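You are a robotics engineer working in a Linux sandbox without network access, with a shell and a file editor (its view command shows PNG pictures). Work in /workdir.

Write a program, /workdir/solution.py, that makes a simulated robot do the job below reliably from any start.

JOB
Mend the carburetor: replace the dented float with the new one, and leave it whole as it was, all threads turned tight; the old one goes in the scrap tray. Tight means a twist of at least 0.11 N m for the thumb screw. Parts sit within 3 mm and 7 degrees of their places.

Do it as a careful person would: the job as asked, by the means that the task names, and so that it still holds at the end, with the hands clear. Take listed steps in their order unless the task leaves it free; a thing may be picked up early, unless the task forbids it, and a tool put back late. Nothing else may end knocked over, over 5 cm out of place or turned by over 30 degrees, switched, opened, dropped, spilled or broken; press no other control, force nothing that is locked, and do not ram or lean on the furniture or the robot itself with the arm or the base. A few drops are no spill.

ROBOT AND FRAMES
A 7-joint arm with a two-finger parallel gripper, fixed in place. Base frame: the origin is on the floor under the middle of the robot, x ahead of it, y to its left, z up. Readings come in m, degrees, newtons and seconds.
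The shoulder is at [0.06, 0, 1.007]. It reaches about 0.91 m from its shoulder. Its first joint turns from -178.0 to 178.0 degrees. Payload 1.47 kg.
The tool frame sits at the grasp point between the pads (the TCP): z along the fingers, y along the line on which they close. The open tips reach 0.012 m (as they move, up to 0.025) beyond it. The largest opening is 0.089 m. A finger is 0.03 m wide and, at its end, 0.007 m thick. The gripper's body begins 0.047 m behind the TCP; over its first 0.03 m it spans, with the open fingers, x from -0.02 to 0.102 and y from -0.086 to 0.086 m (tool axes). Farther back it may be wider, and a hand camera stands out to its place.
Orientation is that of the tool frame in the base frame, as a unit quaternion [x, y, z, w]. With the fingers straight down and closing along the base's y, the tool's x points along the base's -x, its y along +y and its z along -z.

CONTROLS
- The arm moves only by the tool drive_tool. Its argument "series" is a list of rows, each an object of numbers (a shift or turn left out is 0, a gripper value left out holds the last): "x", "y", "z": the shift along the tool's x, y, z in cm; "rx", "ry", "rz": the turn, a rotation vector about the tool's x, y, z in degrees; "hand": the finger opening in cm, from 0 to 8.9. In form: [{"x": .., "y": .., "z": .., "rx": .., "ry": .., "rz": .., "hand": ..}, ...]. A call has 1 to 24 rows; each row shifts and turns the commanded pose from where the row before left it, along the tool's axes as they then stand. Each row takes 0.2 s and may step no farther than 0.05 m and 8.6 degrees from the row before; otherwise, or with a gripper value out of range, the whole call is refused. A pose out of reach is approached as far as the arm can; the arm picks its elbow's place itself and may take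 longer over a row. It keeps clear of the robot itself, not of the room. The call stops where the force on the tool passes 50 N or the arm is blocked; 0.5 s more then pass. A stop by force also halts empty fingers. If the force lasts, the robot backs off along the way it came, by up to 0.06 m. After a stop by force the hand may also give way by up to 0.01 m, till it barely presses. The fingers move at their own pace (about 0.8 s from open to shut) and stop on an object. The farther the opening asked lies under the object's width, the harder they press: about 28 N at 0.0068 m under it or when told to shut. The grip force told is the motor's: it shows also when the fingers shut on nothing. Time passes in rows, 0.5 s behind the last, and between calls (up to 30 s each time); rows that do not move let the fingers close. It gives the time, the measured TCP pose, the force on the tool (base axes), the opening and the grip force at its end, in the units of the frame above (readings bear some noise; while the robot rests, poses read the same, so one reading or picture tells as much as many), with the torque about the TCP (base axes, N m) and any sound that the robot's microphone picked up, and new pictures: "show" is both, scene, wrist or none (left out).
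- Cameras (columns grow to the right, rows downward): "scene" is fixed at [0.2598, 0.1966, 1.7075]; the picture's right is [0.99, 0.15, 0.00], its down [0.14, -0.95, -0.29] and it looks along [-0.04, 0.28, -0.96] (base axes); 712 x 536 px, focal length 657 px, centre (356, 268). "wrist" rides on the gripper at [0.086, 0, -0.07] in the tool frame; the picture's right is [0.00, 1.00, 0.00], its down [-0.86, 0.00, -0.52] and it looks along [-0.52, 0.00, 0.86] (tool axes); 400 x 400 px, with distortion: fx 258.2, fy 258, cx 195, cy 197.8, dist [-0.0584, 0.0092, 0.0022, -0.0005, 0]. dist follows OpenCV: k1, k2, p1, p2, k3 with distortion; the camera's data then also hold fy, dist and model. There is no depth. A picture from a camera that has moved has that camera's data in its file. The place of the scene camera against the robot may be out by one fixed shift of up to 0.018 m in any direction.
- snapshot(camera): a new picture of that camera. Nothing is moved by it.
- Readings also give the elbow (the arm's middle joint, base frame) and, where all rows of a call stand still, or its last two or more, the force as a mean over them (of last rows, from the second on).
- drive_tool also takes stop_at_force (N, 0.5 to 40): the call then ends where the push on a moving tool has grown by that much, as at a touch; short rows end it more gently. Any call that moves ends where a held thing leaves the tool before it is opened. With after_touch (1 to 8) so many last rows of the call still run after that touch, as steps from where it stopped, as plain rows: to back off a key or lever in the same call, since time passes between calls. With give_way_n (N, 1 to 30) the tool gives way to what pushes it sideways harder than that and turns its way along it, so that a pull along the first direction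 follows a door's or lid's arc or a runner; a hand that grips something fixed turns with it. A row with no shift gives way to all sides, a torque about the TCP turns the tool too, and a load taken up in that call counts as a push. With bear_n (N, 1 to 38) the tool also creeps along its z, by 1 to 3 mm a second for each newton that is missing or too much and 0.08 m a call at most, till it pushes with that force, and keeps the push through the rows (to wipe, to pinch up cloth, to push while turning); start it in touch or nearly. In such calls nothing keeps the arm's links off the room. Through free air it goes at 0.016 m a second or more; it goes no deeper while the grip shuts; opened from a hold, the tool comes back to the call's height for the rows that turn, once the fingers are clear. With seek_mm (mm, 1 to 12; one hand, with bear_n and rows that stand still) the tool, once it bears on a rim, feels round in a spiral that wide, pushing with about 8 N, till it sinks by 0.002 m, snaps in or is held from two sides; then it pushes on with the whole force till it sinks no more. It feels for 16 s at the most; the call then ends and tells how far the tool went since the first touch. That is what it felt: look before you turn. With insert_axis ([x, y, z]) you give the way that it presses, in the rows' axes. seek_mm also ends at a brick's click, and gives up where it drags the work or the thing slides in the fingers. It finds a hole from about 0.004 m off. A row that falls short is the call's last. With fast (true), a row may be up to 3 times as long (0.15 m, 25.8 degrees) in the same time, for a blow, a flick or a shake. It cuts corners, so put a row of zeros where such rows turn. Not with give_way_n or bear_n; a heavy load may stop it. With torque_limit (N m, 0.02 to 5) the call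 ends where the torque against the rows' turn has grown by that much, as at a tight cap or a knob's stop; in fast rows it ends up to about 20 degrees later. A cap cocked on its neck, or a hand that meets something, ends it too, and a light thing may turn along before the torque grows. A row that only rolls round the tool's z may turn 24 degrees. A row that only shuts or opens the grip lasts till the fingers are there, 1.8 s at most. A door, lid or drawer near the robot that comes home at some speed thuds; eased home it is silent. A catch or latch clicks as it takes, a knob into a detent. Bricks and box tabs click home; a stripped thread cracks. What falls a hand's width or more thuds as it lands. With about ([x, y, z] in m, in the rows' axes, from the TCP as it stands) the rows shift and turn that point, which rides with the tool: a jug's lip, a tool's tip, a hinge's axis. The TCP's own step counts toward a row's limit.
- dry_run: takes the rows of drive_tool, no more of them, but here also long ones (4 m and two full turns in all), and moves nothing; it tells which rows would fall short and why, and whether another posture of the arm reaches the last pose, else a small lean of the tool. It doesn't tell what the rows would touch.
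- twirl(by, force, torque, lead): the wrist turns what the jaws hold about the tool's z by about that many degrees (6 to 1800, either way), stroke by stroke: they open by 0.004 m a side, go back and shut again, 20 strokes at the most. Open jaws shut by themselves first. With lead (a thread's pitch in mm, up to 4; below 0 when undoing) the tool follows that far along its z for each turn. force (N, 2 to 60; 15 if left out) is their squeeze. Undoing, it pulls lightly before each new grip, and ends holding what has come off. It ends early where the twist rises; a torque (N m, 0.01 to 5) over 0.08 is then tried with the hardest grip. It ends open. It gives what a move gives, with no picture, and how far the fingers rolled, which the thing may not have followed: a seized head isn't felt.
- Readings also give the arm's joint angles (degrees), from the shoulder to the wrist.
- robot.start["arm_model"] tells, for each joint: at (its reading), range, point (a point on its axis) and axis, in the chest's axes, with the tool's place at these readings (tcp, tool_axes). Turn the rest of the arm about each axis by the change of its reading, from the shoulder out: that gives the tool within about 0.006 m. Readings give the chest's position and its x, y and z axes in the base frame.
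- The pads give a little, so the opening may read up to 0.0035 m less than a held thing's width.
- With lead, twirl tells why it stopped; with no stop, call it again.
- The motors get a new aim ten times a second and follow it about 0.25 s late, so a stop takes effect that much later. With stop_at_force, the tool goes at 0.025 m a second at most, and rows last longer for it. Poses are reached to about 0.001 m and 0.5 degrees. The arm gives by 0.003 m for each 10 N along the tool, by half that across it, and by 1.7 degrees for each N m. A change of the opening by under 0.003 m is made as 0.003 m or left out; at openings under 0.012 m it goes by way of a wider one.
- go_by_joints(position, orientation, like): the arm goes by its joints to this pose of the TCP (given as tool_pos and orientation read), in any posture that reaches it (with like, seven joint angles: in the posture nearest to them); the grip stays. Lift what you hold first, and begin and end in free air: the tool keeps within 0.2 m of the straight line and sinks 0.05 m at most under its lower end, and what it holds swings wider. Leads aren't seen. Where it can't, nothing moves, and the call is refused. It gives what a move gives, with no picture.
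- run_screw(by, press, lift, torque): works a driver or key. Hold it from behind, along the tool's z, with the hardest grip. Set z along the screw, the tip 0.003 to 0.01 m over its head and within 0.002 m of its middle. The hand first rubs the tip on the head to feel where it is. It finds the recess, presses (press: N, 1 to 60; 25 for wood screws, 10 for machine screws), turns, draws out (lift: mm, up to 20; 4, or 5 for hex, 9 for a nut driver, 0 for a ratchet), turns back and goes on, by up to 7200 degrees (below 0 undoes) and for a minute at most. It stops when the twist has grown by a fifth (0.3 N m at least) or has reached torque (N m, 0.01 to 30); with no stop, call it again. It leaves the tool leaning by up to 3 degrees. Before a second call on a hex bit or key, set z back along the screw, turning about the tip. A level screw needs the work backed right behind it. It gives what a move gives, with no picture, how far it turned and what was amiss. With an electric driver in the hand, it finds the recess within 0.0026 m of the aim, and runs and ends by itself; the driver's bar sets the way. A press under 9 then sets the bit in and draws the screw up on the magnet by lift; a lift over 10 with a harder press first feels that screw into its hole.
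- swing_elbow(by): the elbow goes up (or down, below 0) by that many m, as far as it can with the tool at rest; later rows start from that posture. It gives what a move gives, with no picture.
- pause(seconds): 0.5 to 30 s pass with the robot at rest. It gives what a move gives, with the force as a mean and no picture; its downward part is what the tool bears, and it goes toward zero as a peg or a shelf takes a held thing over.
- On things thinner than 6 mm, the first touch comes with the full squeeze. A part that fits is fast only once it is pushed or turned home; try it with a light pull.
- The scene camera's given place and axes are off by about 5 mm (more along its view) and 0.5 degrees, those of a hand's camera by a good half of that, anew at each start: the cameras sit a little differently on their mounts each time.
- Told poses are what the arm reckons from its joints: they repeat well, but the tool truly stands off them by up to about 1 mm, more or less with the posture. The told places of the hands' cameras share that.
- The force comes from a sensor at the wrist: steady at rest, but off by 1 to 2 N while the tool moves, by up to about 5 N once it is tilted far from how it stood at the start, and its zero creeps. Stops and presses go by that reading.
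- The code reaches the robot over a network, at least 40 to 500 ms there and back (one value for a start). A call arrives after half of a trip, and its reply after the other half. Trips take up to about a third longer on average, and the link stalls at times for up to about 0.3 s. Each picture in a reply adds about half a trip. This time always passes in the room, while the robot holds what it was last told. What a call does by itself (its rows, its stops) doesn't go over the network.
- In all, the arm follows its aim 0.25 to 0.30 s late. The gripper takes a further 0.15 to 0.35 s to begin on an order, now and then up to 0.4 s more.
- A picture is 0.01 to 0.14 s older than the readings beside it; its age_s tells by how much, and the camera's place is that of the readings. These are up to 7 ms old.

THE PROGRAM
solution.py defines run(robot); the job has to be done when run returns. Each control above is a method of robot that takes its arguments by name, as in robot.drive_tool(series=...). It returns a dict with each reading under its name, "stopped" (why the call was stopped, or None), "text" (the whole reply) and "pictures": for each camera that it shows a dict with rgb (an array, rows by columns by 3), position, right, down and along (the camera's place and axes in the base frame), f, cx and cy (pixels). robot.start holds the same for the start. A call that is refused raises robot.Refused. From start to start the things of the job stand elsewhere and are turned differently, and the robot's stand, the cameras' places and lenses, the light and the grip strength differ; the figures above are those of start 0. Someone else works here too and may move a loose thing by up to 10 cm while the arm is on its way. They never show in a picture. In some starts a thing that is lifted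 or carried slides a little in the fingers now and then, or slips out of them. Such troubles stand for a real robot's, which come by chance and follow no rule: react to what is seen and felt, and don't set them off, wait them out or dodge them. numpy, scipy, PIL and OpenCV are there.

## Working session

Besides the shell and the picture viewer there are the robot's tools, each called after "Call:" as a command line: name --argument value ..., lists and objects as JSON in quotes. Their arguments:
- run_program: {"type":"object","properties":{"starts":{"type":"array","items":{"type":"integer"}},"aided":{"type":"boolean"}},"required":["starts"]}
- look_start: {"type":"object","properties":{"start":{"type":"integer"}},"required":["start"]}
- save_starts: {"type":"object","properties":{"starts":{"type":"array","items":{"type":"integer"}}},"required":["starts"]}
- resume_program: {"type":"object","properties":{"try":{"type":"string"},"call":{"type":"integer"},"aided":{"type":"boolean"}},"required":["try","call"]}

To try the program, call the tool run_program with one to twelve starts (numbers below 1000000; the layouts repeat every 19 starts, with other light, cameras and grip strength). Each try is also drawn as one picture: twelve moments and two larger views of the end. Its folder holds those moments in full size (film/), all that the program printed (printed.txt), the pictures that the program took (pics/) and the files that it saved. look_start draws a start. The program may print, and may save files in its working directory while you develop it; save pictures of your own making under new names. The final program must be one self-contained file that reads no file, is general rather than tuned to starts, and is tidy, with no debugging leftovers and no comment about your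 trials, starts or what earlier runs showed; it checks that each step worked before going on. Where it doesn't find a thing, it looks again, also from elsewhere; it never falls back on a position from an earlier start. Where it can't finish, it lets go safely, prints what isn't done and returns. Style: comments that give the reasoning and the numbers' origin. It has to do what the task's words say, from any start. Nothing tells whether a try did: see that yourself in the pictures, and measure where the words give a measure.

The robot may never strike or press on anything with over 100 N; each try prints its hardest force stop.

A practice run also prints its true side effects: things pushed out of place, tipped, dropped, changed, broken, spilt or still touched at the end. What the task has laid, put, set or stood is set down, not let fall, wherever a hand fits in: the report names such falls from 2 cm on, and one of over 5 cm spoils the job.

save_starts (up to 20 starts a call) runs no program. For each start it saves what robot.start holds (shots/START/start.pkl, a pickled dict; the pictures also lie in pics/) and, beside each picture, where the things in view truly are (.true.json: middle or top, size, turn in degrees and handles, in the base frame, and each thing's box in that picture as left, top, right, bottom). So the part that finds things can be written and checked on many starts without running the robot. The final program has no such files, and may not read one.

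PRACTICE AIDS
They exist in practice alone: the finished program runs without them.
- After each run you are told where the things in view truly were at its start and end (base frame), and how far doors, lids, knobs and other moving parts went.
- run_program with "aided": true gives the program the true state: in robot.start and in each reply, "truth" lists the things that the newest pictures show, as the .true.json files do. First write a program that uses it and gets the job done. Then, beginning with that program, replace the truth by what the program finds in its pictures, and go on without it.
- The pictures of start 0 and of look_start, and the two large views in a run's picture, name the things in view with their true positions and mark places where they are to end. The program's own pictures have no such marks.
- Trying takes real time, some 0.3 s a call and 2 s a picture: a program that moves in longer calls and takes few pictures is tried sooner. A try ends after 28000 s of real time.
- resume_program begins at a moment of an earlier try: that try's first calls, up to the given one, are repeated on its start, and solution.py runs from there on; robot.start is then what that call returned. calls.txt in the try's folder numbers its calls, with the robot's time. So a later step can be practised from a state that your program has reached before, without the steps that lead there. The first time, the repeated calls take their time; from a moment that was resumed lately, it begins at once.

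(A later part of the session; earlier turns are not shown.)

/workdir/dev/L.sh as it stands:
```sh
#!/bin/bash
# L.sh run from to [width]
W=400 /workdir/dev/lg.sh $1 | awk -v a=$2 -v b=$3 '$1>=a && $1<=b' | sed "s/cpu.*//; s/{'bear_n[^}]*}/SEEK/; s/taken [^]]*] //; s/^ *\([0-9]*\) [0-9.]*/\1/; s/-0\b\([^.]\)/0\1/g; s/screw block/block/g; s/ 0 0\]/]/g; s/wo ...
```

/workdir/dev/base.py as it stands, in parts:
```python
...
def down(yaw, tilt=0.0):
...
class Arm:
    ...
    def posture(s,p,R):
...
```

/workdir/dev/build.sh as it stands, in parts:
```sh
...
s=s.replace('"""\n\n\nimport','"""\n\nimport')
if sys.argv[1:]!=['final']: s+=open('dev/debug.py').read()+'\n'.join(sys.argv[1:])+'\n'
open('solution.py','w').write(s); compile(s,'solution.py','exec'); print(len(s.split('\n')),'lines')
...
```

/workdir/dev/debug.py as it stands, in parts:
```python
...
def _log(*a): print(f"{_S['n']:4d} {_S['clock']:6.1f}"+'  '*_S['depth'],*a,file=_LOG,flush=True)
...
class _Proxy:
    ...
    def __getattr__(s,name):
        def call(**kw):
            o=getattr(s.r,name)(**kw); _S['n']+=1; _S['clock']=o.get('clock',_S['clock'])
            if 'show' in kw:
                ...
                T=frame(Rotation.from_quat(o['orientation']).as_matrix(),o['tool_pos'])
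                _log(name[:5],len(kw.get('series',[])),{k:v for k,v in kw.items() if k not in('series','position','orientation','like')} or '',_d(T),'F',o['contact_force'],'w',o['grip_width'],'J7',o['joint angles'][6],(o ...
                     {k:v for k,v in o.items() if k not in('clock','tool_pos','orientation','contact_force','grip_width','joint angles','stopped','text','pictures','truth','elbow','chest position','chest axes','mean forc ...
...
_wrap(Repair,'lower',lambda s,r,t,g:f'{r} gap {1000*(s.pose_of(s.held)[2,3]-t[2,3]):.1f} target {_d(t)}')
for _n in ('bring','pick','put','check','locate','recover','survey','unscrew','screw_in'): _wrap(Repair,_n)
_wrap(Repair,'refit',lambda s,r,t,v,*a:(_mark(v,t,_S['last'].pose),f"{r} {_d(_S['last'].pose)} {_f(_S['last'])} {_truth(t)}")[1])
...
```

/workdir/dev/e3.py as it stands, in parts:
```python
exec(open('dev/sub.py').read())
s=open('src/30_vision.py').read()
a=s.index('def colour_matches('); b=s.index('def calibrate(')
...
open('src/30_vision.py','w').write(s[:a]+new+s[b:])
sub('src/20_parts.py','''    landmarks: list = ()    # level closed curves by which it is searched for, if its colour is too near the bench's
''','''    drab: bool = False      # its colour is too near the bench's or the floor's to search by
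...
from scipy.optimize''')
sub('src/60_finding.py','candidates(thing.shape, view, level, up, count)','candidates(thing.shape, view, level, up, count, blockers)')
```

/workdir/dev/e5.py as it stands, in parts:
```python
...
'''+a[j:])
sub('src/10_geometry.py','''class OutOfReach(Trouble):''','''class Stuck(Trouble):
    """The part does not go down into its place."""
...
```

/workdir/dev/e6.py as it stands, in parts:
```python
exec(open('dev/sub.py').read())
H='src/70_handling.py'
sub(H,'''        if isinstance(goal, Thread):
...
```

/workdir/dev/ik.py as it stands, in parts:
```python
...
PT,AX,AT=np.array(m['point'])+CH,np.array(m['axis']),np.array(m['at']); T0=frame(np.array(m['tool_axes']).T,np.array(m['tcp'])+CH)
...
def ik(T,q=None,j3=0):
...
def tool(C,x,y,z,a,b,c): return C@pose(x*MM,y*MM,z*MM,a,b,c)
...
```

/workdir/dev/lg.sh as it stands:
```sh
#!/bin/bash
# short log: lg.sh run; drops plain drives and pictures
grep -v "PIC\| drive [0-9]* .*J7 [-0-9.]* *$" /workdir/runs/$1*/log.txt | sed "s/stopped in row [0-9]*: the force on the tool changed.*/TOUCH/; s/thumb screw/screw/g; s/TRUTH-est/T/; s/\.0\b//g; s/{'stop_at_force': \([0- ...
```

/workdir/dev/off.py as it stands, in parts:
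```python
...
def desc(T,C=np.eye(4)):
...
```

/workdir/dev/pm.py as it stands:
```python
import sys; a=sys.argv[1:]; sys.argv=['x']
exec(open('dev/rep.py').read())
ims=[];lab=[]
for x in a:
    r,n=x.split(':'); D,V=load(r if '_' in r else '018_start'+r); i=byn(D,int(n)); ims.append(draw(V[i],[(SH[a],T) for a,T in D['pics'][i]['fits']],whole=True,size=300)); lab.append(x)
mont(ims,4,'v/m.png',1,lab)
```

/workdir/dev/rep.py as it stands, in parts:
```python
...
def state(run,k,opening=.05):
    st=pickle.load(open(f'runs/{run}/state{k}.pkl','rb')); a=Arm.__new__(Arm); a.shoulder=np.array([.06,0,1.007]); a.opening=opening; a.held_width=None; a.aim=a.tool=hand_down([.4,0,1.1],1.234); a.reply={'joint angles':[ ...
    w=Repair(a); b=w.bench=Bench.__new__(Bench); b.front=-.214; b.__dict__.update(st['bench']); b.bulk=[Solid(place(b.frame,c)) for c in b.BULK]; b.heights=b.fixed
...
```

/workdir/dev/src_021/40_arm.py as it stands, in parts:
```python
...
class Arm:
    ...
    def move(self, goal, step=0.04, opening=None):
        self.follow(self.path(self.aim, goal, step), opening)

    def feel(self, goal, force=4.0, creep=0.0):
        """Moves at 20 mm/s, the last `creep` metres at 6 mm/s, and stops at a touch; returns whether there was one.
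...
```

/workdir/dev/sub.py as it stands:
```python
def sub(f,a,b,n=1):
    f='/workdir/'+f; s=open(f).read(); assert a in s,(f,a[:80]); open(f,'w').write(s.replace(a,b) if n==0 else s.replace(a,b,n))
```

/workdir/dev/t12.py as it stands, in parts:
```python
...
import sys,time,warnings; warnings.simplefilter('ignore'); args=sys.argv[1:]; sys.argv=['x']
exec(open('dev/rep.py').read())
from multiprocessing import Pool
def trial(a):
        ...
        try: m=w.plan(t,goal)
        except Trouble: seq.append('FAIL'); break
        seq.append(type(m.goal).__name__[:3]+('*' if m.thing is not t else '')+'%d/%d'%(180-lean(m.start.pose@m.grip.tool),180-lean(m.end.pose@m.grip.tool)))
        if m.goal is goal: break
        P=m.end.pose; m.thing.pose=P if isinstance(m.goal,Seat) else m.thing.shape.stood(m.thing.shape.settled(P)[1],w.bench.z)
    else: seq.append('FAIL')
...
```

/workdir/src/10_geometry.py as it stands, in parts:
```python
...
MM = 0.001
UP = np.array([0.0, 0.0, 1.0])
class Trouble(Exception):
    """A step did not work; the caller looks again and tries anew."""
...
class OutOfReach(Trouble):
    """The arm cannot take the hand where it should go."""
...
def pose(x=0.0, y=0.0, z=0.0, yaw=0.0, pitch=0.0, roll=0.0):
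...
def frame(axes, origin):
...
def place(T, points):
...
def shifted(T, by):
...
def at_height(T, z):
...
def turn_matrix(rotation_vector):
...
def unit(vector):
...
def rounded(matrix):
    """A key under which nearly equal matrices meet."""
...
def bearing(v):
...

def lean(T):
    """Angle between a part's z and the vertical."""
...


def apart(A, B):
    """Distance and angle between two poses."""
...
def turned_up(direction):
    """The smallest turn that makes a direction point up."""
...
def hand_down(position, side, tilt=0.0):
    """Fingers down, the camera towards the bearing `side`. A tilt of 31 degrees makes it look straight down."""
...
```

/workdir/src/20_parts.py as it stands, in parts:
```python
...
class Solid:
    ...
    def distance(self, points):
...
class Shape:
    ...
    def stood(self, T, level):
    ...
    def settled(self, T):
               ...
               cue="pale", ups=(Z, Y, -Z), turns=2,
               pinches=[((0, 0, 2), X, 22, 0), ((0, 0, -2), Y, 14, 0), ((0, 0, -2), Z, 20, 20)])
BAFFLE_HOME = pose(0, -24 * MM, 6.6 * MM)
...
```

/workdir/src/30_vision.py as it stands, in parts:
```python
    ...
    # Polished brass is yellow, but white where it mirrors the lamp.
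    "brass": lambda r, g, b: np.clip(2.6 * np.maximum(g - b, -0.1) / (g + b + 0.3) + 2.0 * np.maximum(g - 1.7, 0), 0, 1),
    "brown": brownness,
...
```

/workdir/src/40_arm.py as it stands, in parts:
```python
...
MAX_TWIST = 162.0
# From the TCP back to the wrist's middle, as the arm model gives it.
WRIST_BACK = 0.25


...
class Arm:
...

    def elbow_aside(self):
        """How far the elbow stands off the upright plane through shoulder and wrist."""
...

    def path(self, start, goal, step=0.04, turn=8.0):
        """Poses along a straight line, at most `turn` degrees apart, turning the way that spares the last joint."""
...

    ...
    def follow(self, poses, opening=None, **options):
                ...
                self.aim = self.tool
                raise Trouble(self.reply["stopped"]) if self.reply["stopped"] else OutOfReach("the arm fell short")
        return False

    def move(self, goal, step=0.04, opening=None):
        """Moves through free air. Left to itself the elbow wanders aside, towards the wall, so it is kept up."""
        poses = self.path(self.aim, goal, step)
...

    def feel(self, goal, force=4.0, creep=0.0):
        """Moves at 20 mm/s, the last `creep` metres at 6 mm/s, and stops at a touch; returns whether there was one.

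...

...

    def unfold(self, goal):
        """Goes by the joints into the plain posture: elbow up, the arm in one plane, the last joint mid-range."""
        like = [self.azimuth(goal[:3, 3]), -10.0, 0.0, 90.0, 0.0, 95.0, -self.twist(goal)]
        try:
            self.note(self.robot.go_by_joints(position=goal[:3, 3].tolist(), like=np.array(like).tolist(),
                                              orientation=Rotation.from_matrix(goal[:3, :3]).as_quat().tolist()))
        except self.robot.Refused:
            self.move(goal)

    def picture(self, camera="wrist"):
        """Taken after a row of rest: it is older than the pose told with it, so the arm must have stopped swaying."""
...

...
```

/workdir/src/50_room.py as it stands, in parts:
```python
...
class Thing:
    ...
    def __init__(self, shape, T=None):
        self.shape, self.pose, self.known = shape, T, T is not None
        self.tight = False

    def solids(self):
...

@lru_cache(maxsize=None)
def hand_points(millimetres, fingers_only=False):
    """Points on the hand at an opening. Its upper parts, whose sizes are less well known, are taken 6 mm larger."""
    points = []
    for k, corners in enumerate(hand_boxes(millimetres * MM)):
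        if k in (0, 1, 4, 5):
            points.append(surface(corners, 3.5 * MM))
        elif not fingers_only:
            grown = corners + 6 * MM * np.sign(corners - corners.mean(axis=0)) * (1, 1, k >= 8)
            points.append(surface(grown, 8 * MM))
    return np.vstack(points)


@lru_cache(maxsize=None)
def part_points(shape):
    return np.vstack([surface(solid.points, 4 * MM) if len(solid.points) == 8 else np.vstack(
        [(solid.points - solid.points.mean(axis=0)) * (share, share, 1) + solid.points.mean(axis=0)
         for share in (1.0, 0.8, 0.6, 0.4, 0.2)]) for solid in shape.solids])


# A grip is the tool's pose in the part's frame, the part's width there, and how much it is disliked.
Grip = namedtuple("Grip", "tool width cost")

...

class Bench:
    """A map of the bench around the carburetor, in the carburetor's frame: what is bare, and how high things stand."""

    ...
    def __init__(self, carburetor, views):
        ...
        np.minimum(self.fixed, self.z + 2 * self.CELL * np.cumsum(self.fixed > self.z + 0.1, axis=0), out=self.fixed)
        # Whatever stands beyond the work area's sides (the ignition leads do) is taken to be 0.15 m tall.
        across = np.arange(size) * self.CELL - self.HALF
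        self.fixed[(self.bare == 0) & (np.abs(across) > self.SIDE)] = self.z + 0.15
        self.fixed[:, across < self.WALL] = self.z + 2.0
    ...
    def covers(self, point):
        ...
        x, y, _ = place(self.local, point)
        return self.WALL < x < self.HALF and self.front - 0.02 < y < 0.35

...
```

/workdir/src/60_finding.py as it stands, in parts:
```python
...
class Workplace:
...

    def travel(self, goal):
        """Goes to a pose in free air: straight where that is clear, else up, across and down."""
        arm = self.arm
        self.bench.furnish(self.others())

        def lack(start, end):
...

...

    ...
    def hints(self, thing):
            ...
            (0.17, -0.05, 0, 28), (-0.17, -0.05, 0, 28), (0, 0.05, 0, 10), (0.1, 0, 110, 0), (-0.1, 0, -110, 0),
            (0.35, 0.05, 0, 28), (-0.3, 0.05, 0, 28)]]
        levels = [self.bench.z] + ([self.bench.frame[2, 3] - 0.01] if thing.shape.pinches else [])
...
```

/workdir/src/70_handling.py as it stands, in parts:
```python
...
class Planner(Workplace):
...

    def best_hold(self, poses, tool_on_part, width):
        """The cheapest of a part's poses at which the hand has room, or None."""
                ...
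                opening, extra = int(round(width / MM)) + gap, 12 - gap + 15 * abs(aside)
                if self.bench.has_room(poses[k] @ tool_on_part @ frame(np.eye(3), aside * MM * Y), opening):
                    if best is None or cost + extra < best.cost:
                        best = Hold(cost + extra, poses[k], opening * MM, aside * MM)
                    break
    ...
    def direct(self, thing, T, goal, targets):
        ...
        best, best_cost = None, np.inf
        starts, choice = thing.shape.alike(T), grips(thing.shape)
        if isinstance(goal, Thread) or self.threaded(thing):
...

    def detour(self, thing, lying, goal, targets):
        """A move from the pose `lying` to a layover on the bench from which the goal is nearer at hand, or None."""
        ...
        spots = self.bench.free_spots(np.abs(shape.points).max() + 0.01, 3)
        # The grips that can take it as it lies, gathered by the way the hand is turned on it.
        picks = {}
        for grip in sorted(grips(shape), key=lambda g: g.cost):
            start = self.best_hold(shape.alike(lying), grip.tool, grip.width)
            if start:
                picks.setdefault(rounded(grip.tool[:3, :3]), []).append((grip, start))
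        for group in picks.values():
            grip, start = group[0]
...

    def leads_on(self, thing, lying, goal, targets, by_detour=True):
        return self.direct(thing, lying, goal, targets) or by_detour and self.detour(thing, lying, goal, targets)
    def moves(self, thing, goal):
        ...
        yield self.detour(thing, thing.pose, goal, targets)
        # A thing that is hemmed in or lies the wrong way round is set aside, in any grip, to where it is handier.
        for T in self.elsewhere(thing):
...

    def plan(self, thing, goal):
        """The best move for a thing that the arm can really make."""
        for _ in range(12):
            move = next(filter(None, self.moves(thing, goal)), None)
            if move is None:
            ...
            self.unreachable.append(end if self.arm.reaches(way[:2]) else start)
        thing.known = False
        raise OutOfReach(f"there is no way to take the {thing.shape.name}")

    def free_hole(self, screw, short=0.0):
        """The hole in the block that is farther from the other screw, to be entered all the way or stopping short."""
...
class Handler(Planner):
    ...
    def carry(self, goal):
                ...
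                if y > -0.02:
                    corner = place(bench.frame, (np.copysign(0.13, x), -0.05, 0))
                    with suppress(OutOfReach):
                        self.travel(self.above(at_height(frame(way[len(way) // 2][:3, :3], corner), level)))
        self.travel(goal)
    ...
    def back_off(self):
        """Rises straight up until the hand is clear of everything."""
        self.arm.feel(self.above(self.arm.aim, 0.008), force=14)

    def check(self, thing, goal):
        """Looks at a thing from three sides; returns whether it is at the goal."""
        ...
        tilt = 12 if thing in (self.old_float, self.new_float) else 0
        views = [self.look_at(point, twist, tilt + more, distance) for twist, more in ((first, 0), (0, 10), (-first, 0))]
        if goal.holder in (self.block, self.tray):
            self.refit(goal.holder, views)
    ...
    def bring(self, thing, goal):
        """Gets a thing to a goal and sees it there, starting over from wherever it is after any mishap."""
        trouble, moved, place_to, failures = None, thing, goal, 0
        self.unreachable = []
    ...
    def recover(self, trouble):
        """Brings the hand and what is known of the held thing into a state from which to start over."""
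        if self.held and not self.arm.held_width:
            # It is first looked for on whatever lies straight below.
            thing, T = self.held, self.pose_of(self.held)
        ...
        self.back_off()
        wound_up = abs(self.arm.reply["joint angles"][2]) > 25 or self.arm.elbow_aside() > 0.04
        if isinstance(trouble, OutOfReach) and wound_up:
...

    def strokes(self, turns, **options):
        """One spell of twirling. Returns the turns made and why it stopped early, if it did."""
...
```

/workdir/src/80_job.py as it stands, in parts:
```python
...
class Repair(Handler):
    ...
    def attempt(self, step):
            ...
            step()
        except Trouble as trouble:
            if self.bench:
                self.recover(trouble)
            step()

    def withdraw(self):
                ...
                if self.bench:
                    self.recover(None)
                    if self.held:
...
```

```bash
cd /workdir && grep -h "faults" runs/021_start41/log.txt; dev/L.sh 021_start41 116 160 150 | grep -v "search\|PIC" | head -22; python3 dev/pm.py 023_start39:66 023_start40:234 023_start42:280 023_start44:398 023_start43:149 023_start41:138 023_start49:146 2>&1 | tail -1
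```

```text
   0    0.0 faults {3: 0.3108402316261072, 8: 0.9550689712329105}
118 > put Parking
119 INJECT drop air horn 0.3108402316261072
123 drive 8 [-121 -19.7 57.1 | -180 -0.2 -179.9] F [0.1, -0.3, 0.1] w 0 J7 -68 the held thing left the tool; 
123 !! put Parking Trouble it slipped out of the fingers
123 > recover 
123 > locate air horn
132 = refine air horn [-9.5 8.3 -115 | 59.6] sup 0.48 seen 0.31 col 0.38 T [-13. 3.7 119.9] yaw 56 tilt 5 
132 = recognise air horn [-9.5 8.3 -115 | 59.6] 0.30 
144 = refine air horn [-19.3 10.3 3.8 | 56.3 -3.1 -4] sup 0.88 seen 0.82 col 0.62 T [-1.6 1.8 1.2] yaw 56 tilt 5 
144 = recognise air horn [-19.3 10.3 3.8 | 56.3 -3.1 -4] 0.88 
144 > locate scrap tray
153 = refine scrap tray [-180.8 60.3 -115 | -171.1] sup 0.64 seen 0.81 col 0.80 T [-2.9 2.8 0.2] yaw 9 tilt 0 
153 = recognise scrap tray [-180.8 60.3 -115 | -171.1] 0.64 
154 = plan air horn Parking grip [0 31 39.6 | 0 0 180] cost 0+7+3 tool [-48.5 27.3 41 | 56.3 -3.1 176] to [185 -84 -75.4 | 0 0 180] open 0.06 -> Parki
154 > pick air horn
159 = confirm air horn True [-19.3 10.3 3.8 | 56.3 -3.1 -4] d [-0.4 -0. 0. ] 0 sup 0.87 seen 0.92 col 0.68 T [-1.4 1.9 1.2] yaw 56 tilt 5
```

View /workdir/v/m.png

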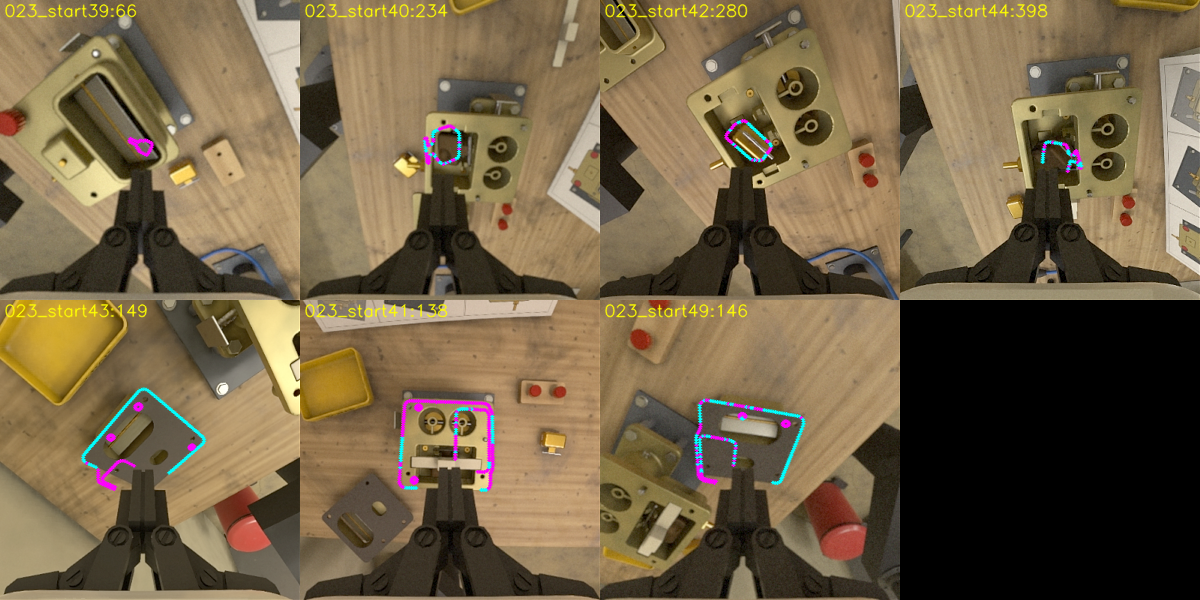

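```bash
cd /workdir && cat > /tmp/e4.py <<'P'
exec(open('dev/sub.py').read())
s=open('src/40_arm.py').read()
a=s.index("    def elbow_aside(self)"); b=s.index("    def path(self")
s=s[:a]+'''    def posture(self, tool):
        """The joint angles of the plain posture at a pose (elbow up, the arm in one plane); None if it has none."""
        along, hub = tool[:3, 2], place(tool, (0, 0, -WRIST_BACK)) - self.shoulder
        forearm = hub * (1, 1, 0)
        # The wrist stands off the tool's axis towards the elbow, whose place depends on it in turn.
        for _ in range(4):
            wrist = hub - WRIST_ASIDE * unit(forearm - (forearm @ along) * along)
            outward, span = unit(wrist * (1, 1, 0)), np.linalg.norm(wrist)
            if not 0.15 < span < UPPER_ARM + FOREARM - 0.005:
                return None
            slope = np.degrees(np.arccos(wrist[2] / span))
            upper = slope - corner(UPPER_ARM, span, FOREARM) - CRANKS[0]
            lower = slope + corner(FOREARM, span, UPPER_ARM) + CRANKS[1]
            forearm = np.sin(np.radians(lower)) * outward + np.cos(np.radians(lower)) * UP
        hinge = unit(np.cross(forearm, along))
        return np.array([bearing(outward), upper, 0.0, lower - upper, turn_about(forearm, np.cross(UP, outward), hinge),
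                         turn_about(hinge, forearm, along), turn_about(along, hinge, -tool[:3, 1])])

    def manages(self, tool):
        """Whether the wrist has joint range to spare at a pose. Near straight, it would spin as the hand moves."""
        joints = self.posture(tool)
        return joints is not None and abs(joints[4]) < 110 and 20 < joints[5] < 165 and abs(joints[6]) < 168

    def wound_up(self):
        """Whether the elbow or the wrist has drifted far from the plain posture, as they do over many moves."""
        plain = self.posture(self.tool)
        return plain is not None and np.abs(self.reply["joint angles"] - plain)[[2, 4]].max() > 50

'''+s[b:]
a=s.index('        """Moves through free air. Left'); b=s.index("    def feel(self")
s=s[:a]+"        self.follow(self.path(self.aim, goal, step), opening)\n\n"+s[b:]
a=s.index('    def unfold(self'); b=s.index("    def picture(self")
s=s[:a]+'''    def unfold(self, goal):
        """Goes by the joints to a pose in the plain posture; in a straight line if that is refused."""
        plain = self.posture(goal)
        if plain is not None:
            with suppress(self.robot.Refused):
                turn = Rotation.from_matrix(goal[:3, :3]).as_quat().tolist()
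                self.note(self.robot.go_by_joints(position=goal[:3, 3].tolist(), orientation=turn, like=plain.tolist()))
        self.move(goal)

'''+s[b:]
s=s.replace('''# From the TCP back to the wrist's middle, as the arm model gives it.
WRIST_BACK = 0.25
''','''# From the arm model: the links' lengths, by how many degrees they are cranked, and the wrist's place behind the TCP.
UPPER_ARM, FOREARM, CRANKS = 0.298, 0.351, (10.2, 12.7)
WRIST_BACK, WRIST_ASIDE = 0.247, 0.076
''')
s=s.replace('''                raise Trouble(self.reply["stopped"]) if self.reply["stopped"] else OutOfReach("the arm fell short")''','''                raise Trouble("the arm met something") if self.reply["stopped"] else OutOfReach("the arm fell short")''')
open('src/40_arm.py','w').write(s)
sub('src/10_geometry.py','''def lean(T):''','''def turn_about(axis, start, end):
    """The angle from one direction to another, both square to the axis."""
    return np.degrees(np.arctan2(np.cross(start, end) @ axis, start @ end))


def corner(a, b, opposite):
    """A triangle's angle between the sides a and b."""
    return np.degrees(np.arccos((a * a + b * b - opposite * opposite) / (2 * a * b)))


def lean(T):''')
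sub('src/70_handling.py','''                    corner = place(bench.frame''','''                    bend = place(bench.frame''')
sub('src/70_handling.py','[:3, :3], corner), level)','[:3, :3], bend), level)')
P
python3 /tmp/e4.py && cat > dev/t21.py <<'P'
__name__='x'; exec(open('dev/ik.py').read())
import time
a=Arm.__new__(Arm); a.shoulder=PT[0]; rng=np.random.default_rng(0); E=[]; bad=0
for _ in range(300):
    r,az=rng.uniform(.3,.7),rng.uniform(-30,70); T=hand_down([r*np.cos(np.radians(az))+.06,r*np.sin(np.radians(az)),rng.uniform(.73,.95)],az+rng.uniform(-160,160),rng.uniform(-30,60))
    q=a.posture(T)
    if q is None or not a.manages(T): bad+=1; continue
    E.append(np.r_[ik(T,q)-q,q])
E=np.array(E); print(bad,np.nanpercentile(np.abs(E[:,:7]),[50,95,100],axis=0),np.isnan(E[:,0]).sum(),E[:,7:].min(0),E[:,7:].max(0))
t=time.time(); [a.manages(T) for _ in range(1000)]; print(time.time()-t)
P
python3 dev/t21.py
```

```text
64 [[0.01 0.03 0.   0.03 0.   0.02 0.01]
 [0.25 0.14 0.   0.35 0.37 0.06 0.65]
 [0.74 0.43 0.   1.98 4.01 0.27 4.14]] 0 [ -52.99  -39.51    0.     41.86  -89.08   20.74 -165.39] [ 88.85  70.96   0.   169.84  96.83 119.82 166.67]
0.24670839309692383
```

```bash
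cd /workdir && cat > /tmp/e5.py <<'P'
exec(open('dev/sub.py').read())
# posture
sub('src/60_finding.py','''    def travel(self, goal):
        """Goes to a pose in free air: straight where that is clear, else up, across and down."""
        arm = self.arm
        self.bench.furnish(self.others())
''','''    def unwind(self):
        """Restores the plain posture if need be. The hand may sink by 50 mm on the way, so it rises first."""
        if self.arm.wound_up():
            with suppress(OutOfReach):
                self.arm.move(self.above(self.arm.aim, 0.06), step=0.025)
                self.arm.unfold(self.arm.aim)

    def travel(self, goal):
        """Goes to a pose in free air: straight where that is clear, else up, across and down."""
        arm = self.arm
        self.unwind()
        self.bench.furnish(self.others())
''')
s=open('src/70_handling.py').read()
a=s.index('        wound_up = abs('); b=s.index("    def strokes(self")
s=s[:a].rstrip()+"\n\n"+s[b:]
open('src/70_handling.py','w').write(s)
sub('src/70_handling.py','''        """The best move for a thing that the arm can really make."""
''','''        """The best move for a thing that the arm can really make."""
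        self.unwind()
''')
sub('src/70_handling.py','''                if self.bench.has_room(poses[k] @ tool_on_part @ frame(np.eye(3), aside * MM * Y), opening):
                    if best is None or cost + extra < best.cost:
''','''                tool = poses[k] @ tool_on_part @ frame(np.eye(3), aside * MM * Y)
                if self.bench.has_room(tool, opening):
                    if (best is None or cost + extra < best.cost) and self.handy(tool):
''')
sub('src/70_handling.py','''    def best_hold(self''','''    def handy(self, tool):
        """Whether the arm manages a pose, and the same at the height at which it passes over the carburetor."""
        return self.arm.manages(tool) and self.arm.manages(at_height(tool, self.bench.frame[2, 3] + 0.09))

    def best_hold(self''')
# right side
sub('src/50_room.py','(the ignition leads do) is taken to be 0.15 m tall.','is taken to be as tall as the ignition leads there.')
sub('src/50_room.py','> self.SIDE)] = self.z + 0.15','> self.SIDE)] = self.z + 0.23')
sub('src/50_room.py','return self.WALL < x < self.HALF and self.front','return abs(x) < self.SIDE + 0.05 and self.front')
sub('src/60_finding.py','(0.35, 0.05, 0, 28), (-0.3, 0.05, 0, 28)]]','(0.27, 0.08, 0, 28), (-0.27, 0.08, 0, 28)]]')
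# confirm
sub('src/60_finding.py','''            thing.known = False
            raise Trouble(f"the {thing.shape.name} is not where it was")
        if merit(found) > 0.6:
''','''            # If it was missed in this very place before, and then found there, it is only hard to see from here.
            if np.linalg.norm(thing.pose[:3, 3] - thing.missed_at) > 3 * MM:
                thing.known, thing.missed_at = False, thing.pose[:3, 3]
                raise Trouble(f"the {thing.shape.name} is not where it was")
        elif merit(found) > 0.6:
''')
sub('src/50_room.py','''        self.tight = False
''','''        self.tight, self.missed_at = False, np.full(3, np.inf)
''')
# loops
s=open('src/70_handling.py').read()
a=s.index('        trouble, moved, place_to, failures = None'); b=s.index("    def strokes(self")
s=s[:a]+'''        moved, place_to, troubles = thing, goal, []
        self.unreachable = []
        for _ in range(14):
            try:
                self.recover()
                for holder in {goal.holder, place_to.holder} & {self.block, self.tray}:
                    if not holder.known:
                        self.locate(holder)
                if self.held is None:
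                    if not thing.known:
                        self.find_again(thing)
                        if goal.holds(self, thing):
                            return
                    moved, grip, hold, _, place_to = self.plan(thing, goal)
                    self.pick(moved, grip, hold)
                    failures = 0
                self.put(place_to)
                if moved is not thing:
                    self.locate(moved)
                elif place_to is not goal:
                    thing.known = False
                elif self.check(thing, goal):
                    return
            except Trouble as trouble:
                troubles.append(str(trouble))
                if isinstance(trouble, Lost) or troubles.count(troubles[-1]) > 3:
                    raise
                # Twice stuck in one grip, the part may not sit in the fingers as believed: it is taken up afresh.
                failures += isinstance(trouble, (Stuck, OutOfReach))
                if isinstance(trouble, Cramped) or failures == 2:
                    place_to = self.free_hole(thing) if isinstance(place_to, Thread) else Anywhere()
                    failures = 0
        raise Trouble(f"the {thing.shape.name} could not be brought to its place")

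    def recover(self):
        """Brings the hand and what is known of the held thing into a state from which to start over."""
        slipped = self.held and not self.arm.held_width
        if slipped:
            # It is first looked for on whatever lies straight below.
            thing, T = self.held, self.pose_of(self.held)
            self.bench.furnish(self.others())
            thing.pose = shifted(T, -max(self.bench.clearance(T[None, :3, 3]) - 0.01, 0.0) * UP)
            thing.known, self.held = False, None
        self.back_off()
        # Shut fingers hide the middle of the picture.
        if self.held is None and self.arm.opening < 0.015:
            self.arm.open(0.03)

'''+s[b:]
s=s.replace('''        moved, place_to, troubles = thing, goal, []
''','''        moved, place_to, troubles, failures = thing, goal, [], 0
''').replace('''        slipped = self.held and not self.arm.held_width
        if slipped:
''','''        if self.held and not self.arm.held_width:
''')
s=s.replace('''        self.arm.feel(self.above(self.arm.aim, 0.008), force=14)

    def check''','''        clear = self.above(self.arm.aim, 0.008)
        if apart(clear, self.arm.aim)[0] > 1 * MM:
            self.arm.feel(clear, force=14)

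    def check''')
open('src/70_handling.py','w').write(s)
sub('src/80_job.py','''        except Trouble as trouble:
            if self.bench:
                self.recover(trouble)
''','''        except Trouble:
            if self.bench:
                self.recover()
''')
sub('src/80_job.py','self.recover(None)','self.recover()')
sub('dev/debug.py',"'J7',o['joint angles'][6]","'J',' '.join('%.0f'%j for j in o['joint angles'])")
sub('dev/debug.py',"'check','locate','recover',","'check','locate',")
sub('dev/debug.py',"            o=getattr(s.r,name)(**kw); _S","            try: o=getattr(s.r,name)(**kw)\n            except s.Refused as e: _log('REFUSED',name,str(e)[:150]); raise\n            _S")
sub('dev/rep.py',"a.reply={'joint angles':[0]*7};","a.reply={'joint angles':[0]*7}; a.wound_up=lambda:False;")
P
python3 /tmp/e5.py && cat dev/lg.sh; sed -n '/def bring/,/def strokes/p' src/70_handling.py | head -5; (OMP_NUM_THREADS=1 timeout 400 python3 -u dev/t12.py 021_start38 1 screw 30) 2>&1 | tail -16 | cut -c1-250
```

```text
#!/bin/bash
# short log: lg.sh run; drops plain drives and pictures
grep -v "PIC\| drive [0-9]* .*J7 [-0-9.]* *$" /workdir/runs/$1*/log.txt | sed "s/stopped in row [0-9]*: the force on the tool changed.*/TOUCH/; s/thumb screw/screw/g; s/TRUTH-est/T/; s/\.0\b//g; s/{'stop_at_force': \([0-9]*\)}/f\1/; s/  */ /g; s/{'by.*lead': -\?1[^}]*}//" | cut -c1-${W:-190}
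    def bring(self, thing, goal):
        """Gets a thing to a goal and sees it there, starting over from wherever it is after any mishap."""
        moved, place_to, troubles, failures = thing, goal, [], 0
        self.unreachable = []
        for _ in range(14):
[('Lay Sea Thr', 24), ('Sea Thr', 4), ('Lay FAI', 1), ('FAI', 1)] cpu max 95
([195, 51, -105, 148, -90, 0], [1.0, 0.0, 0.0], ['Lay*0/0', 'FAIL'], 95)
([13, -132, -105, 116, -90, 0], [1.0, 0.0, 0.0], ['FAIL'], 42)
([-3, -157, -105, 6, -90, 0], [1.0, 0.0, 0.0], ['Sea59/29', 'Thr0/0'], 2)
([242, -125, -105, -18, -90, 0], [1.0, 0.0, 0.0], ['Lay0/0', 'Sea59/29', 'Thr0/0'], 7)
([162, -112, -105, 20, -90, 0], [1.0, 0.0, 0.0], ['Lay0/0', 'Sea60/29', 'Thr0/0'], 6)
```

```bash
cd /workdir && sed -i 's/ drive \[0-9\]\* \.\*J7 \[-0-9\.\]\* \*\$/ drive [0-9]* .* J [-0-9 ]*$/' dev/lg.sh && cat dev/lg.sh | tail -1 | cut -c1-80 && cat > dev/t22.py <<'P'
import sys; sys.argv=['x']; exec(open('dev/rep.py').read())
from collections import Counter
for x,y,yaw in [(13,-132,116),(195,51,148)]:
    w=state('021_start38',1); C=w.bench.frame; t=w.screws[0]; t.pose=SCREW.stood(C@pose(x*MM,y*MM,0,yaw=yaw)@turned_up(X),w.bench.z); w.bench.furnish(w.others(t))
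    print([ (o.shape.name,desc(o.pose,C).round()[:4]) for o in w.others(t)][1:4], w.arm.azimuth(C[:3,3])-bearing(C[:3,0]), np.hypot(*(C[:3,3]-w.arm.shoulder)[:2]))
    c=Counter()
    for g in grips(SCREW)[::3]:
        for T in SCREW.alike(t.pose):
            tool=T@g.tool
            if not np.isfinite(w.awkwardness(tool)): 
                if 180-lean(tool)<MAX_TILT and w.bench.has_room(tool,int(g.width/MM)+5): c['awk',round(w.arm.twist(tool)/30),round(w.arm.wrist_radius(tool),1)]+=1
                continue
            if w.bench.has_room(tool,int(g.width/MM)+5): c[w.handy(tool),round(180-lean(tool)),tuple((w.arm.posture(tool)[4:]/10).round())]+=1
    print(c.most_common(12))
P
python3 dev/t22.py | cut -c1-900
```

```text
grep -v "PIC\| drive [0-9]* .* J [-0-9 ]*$" /workdir/runs/$1*/log.txt | sed "s/s
[('screw block', array([ 169.,   94., -115., -180.])), ('scrap tray', array([-195.,   67., -115.,  162.])), ('new float', array([ 179.,   12., -105.,  175.]))] 103.33499020046914 0.5376019611845433
[(('awk', -6, np.float64(0.3)), 16)]
[('screw block', array([ 169.,   94., -115., -180.])), ('scrap tray', array([-195.,   67., -115.,  162.])), ('new float', array([ 179.,   12., -105.,  175.]))] 103.33499020046914 0.5376019611845433
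[]
```

```bash
cd /workdir && cat > /tmp/e6.py <<'P'
exec(open('dev/sub.py').read())
s=open('src/50_room.py').read()
a=s.index('@lru_cache(maxsize=None)\ndef grips'); b=s.index("class Bench:")
s=s[:a]+'''@lru_cache(maxsize=None)
def grips(shape, askew=False):
    """All ways to pinch a shape, 15 degrees apart, in which the fingers meet it with their pads alone.

    In grips that are askew the closing fingers first turn the part, so it is not known exactly how they hold it."""
    found = []
    for (middle, line, width, dislike), sign, angle in itertools.product(shape.pinches, (1, -1), range(0, 360, 15)):
        closing = sign * line
        along = turn_matrix(np.radians(angle) * closing) @ np.roll(line, 1)
        square = frame(np.column_stack([np.cross(closing, along), closing, along]), np.array(middle) * MM)
        fingers = np.vstack([hand_points(int(width) + gap, True) for gap in (8 if askew else 3, 12)])
        # The tips reach `depth` mm past the pinch's middle, which lies `aside` mm off the pads' middle.
        ways = [(0, skew) for skew in (-15, 15, -30, 30)] if askew else [(aside, 0) for aside in (0, -4, 4, -8, 8)]
        for depth, (aside, skew) in itertools.product((8, 5, 3), ways):
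            tool = square @ pose(-aside * MM, 0, depth * MM - fingertip_reach(width * MM), yaw=skew)
            points = place(tool, fingers)
            if min(solid.distance(points).min() for solid in shape.solids) > 0.5 * MM:
                found.append(Grip(tool, width * MM, dislike + 0.7 * (8 - depth) ** 2 + 2.5 * abs(aside) + abs(skew)))
    return found


'''+s[b:]
open('src/50_room.py','w').write(s)
s=open('src/70_handling.py').read()
a=s.index("        # A thing that is hemmed in or lies"); b=s.index("    def plan(self")
s=s[:a]+'''        # A thing that is hemmed in or lies the wrong way round goes where it is handier, or a neighbour makes room.
        yield self.set_aside(thing, lambda rest: self.leads_on(thing, rest, goal, targets))
        for other in self.neighbours(thing):
            if other.shape.pinches:
                yield self.set_aside(other, lambda rest: True)

'''+s[b:]
s=s.replace('''    def leads_on(self''','''    def set_aside(self, thing, suits):
        """A move of a thing, in any grip, to some other place where the way it comes to rest suits; or None."""
        shape = thing.shape
        self.bench.furnish(self.others())
        places = Anywhere().targets(self, thing)
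        self.bench.furnish(self.others(thing))
        takes = self.takes(shape, thing.pose) or self.takes(shape, thing.pose, askew=True)
        for T in places:
            ends = ((grip, start, self.best_hold(shape.alike(T), grip.tool, grip.width)) for grip, start in takes[:20])
            grip, start, end = next((option for option in ends if option[2]), [None] * 3)
            if end and suits(shape.stood(shape.settled(T)[1], self.bench.z)):
                return Move(thing, grip, start, end, Layover(end.pose))
        return None

    def leads_on(self''')
s=s.replace('''        # The grips that can take it as it lies, gathered by the way the hand is turned on it.
        picks = {}
        for grip in sorted(grips(shape), key=lambda g: g.cost):
            start = self.best_hold(shape.alike(lying), grip.tool, grip.width)
            if start:
                picks.setdefault(rounded(grip.tool[:3, :3]), []).append((grip, start))
''','''        # Grips that differ only in how deep or how far aside they take it share their layovers.
        picks = {}
        for grip, start in self.takes(shape, lying):
            picks.setdefault(rounded(grip.tool[:3, :3]), []).append((grip, start))
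''')
s=s.replace('''    def detour(self''','''    def takes(self, shape, lying, askew=False):
        """The grips that can take a shape as it lies, each with its hold, cheapest first."""
        poses = shape.alike(lying)
        pairs = [(grip, self.best_hold(poses, grip.tool, grip.width)) for grip in grips(shape, askew)]
        return sorted((pair for pair in pairs if pair[1]), key=lambda pair: pair[0].cost + pair[1].cost)

    def detour(self''')
s=s.replace("starts, choice = thing.shape.alike(T), grips(thing.shape)","starts, choice = thing.shape.alike(T), grips(thing.shape, False)")
open('src/70_handling.py','w').write(s)
sub('src/50_room.py','def grips(shape, askew=False):','def grips(shape, askew):')
sub('src/70_handling.py','grips(thing.shape, False)','grips(thing.shape, askew=False)')
sub('src/70_handling.py','for grip in grips(shape, askew)]','for grip in grips(shape, askew=askew)]')
sub('src/30_vision.py','''    "brass": lambda r, g, b: np.clip(2.6 * np.maximum(g - b, -0.1) / (g + b + 0.3) + 2.0 * np.maximum(g - 1.7, 0), 0, 1),''','''    "brass": lambda r, g, b: np.clip(2.6 * np.maximum(g - b, -0.1) / (g + b + 0.3) + 2 * np.maximum(g - 1.7, 0), 0, 1),''')
sub('src/70_handling.py','''        views = [self.look_at(point, twist, tilt + more, distance) for twist, more in ((first, 0), (0, 10), (-first, 0))]
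''','''        views = [self.look_at(point, twist, tilt + (0 if twist else 10), distance) for twist in (first, 0, -first)]
''')
P
python3 /tmp/e6.py; awk 'length>120{print FILENAME": "FNR}' src/*.py; (OMP_NUM_THREADS=1 timeout 300 python3 -u dev/t12.py 021_start38 1 screw 30) 2>&1 | tail -16 | cut -c1-250;  (OMP_NUM_THREADS=1 timeout 260 python3 -u dev/t12.py 021_start38 7 baffle 40) 2>&1 | tail -16 | cut -c1-250
```

```text
[('Lay Sea Thr', 24), ('Sea Thr', 4), ('Lay FAI', 1), ('Lay Lay Sea Thr', 1)] cpu max 18
([195, 51, -105, 148, -90, 0], [1.0, 0.0, 0.0], ['Lay*0/0', 'FAIL'], 18)
([-3, -157, -105, 6, -90, 0], [1.0, 0.0, 0.0], ['Sea59/29', 'Thr0/0'], 2)
([242, -125, -105, -18, -90, 0], [1.0, 0.0, 0.0], ['Lay0/0', 'Sea59/29', 'Thr0/0'], 6)
([162, -112, -105, 20, -90, 0], [1.0, 0.0, 0.0], ['Lay0/0', 'Sea60/29', 'Thr0/0'], 6)
[('Lay Sea', 17), ('Sea', 12), ('Lay Lay Sea', 6), ('FAI', 5)] cpu max 6
([35, 133, -107, 29, 0, 180], [-0.0, -0.0, -1.0], ['FAIL'], 5)
([177, 51, -108, 148, 0, 90], [0.0, 1.0, 0.0], ['FAIL'], 1)
([196, 26, -107, 67, 0, 180], [-0.0, -0.0, -1.0], ['FAIL'], 6)
([11, 120, -108, -19, 0, 90], [0.0, 1.0, 0.0], ['FAIL'], 1)
([23, -128, -108, 26, 0, 90], [0.0, 1.0, 0.0], ['FAIL'], 0)
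([-76, -157, -108, 6, 0, 90], [0.0, 1.0, 0.0], ['Lay0/59', 'Sea0/0'], 1)
([237, -125, -108, -18, 0, 90], [0.0, 1.0, 0.0], ['Lay0/0', 'Lay0/59', 'Sea0/0'], 1)
([135, -112, -108, 20, 0, 90], [0.0, 1.0, 0.0], ['Lay0/59', 'Sea0/0'], 0)
```

```bash
cd /workdir && python3 - <<'P'
exec(open('dev/sub.py').read())
sub('src/20_parts.py','((0, 0, -2), Z, 20, 20)])','((0, 0, -2), Z, 20, 20), ((34, 0, -10), Z, 4, 60)])')
P
(OMP_NUM_THREADS=1 timeout 260 python3 -u dev/t12.py 021_start38 7 baffle 40) 2>&1 | head -5 | cut -c1-200; dev/build.sh
```

```text
[('Lay Sea', 17), ('Sea', 12), ('Lay Lay Sea', 9), ('FAI', 2)] cpu max 7
([35, 133, -107, 29, 0, 180], [-0.0, -0.0, -1.0], ['FAIL'], 5)
([196, 26, -107, 67, 0, 180], [-0.0, -0.0, -1.0], ['FAIL'], 7)
([-76, -157, -108, 6, 0, 90], [0.0, 1.0, 0.0], ['Lay0/59', 'Sea0/0'], 1)
([237, -125, -108, -18, 0, 90], [0.0, 1.0, 0.0], ['Lay0/0', 'Lay0/59', 'Sea0/0'], 2)
2144 lines
```

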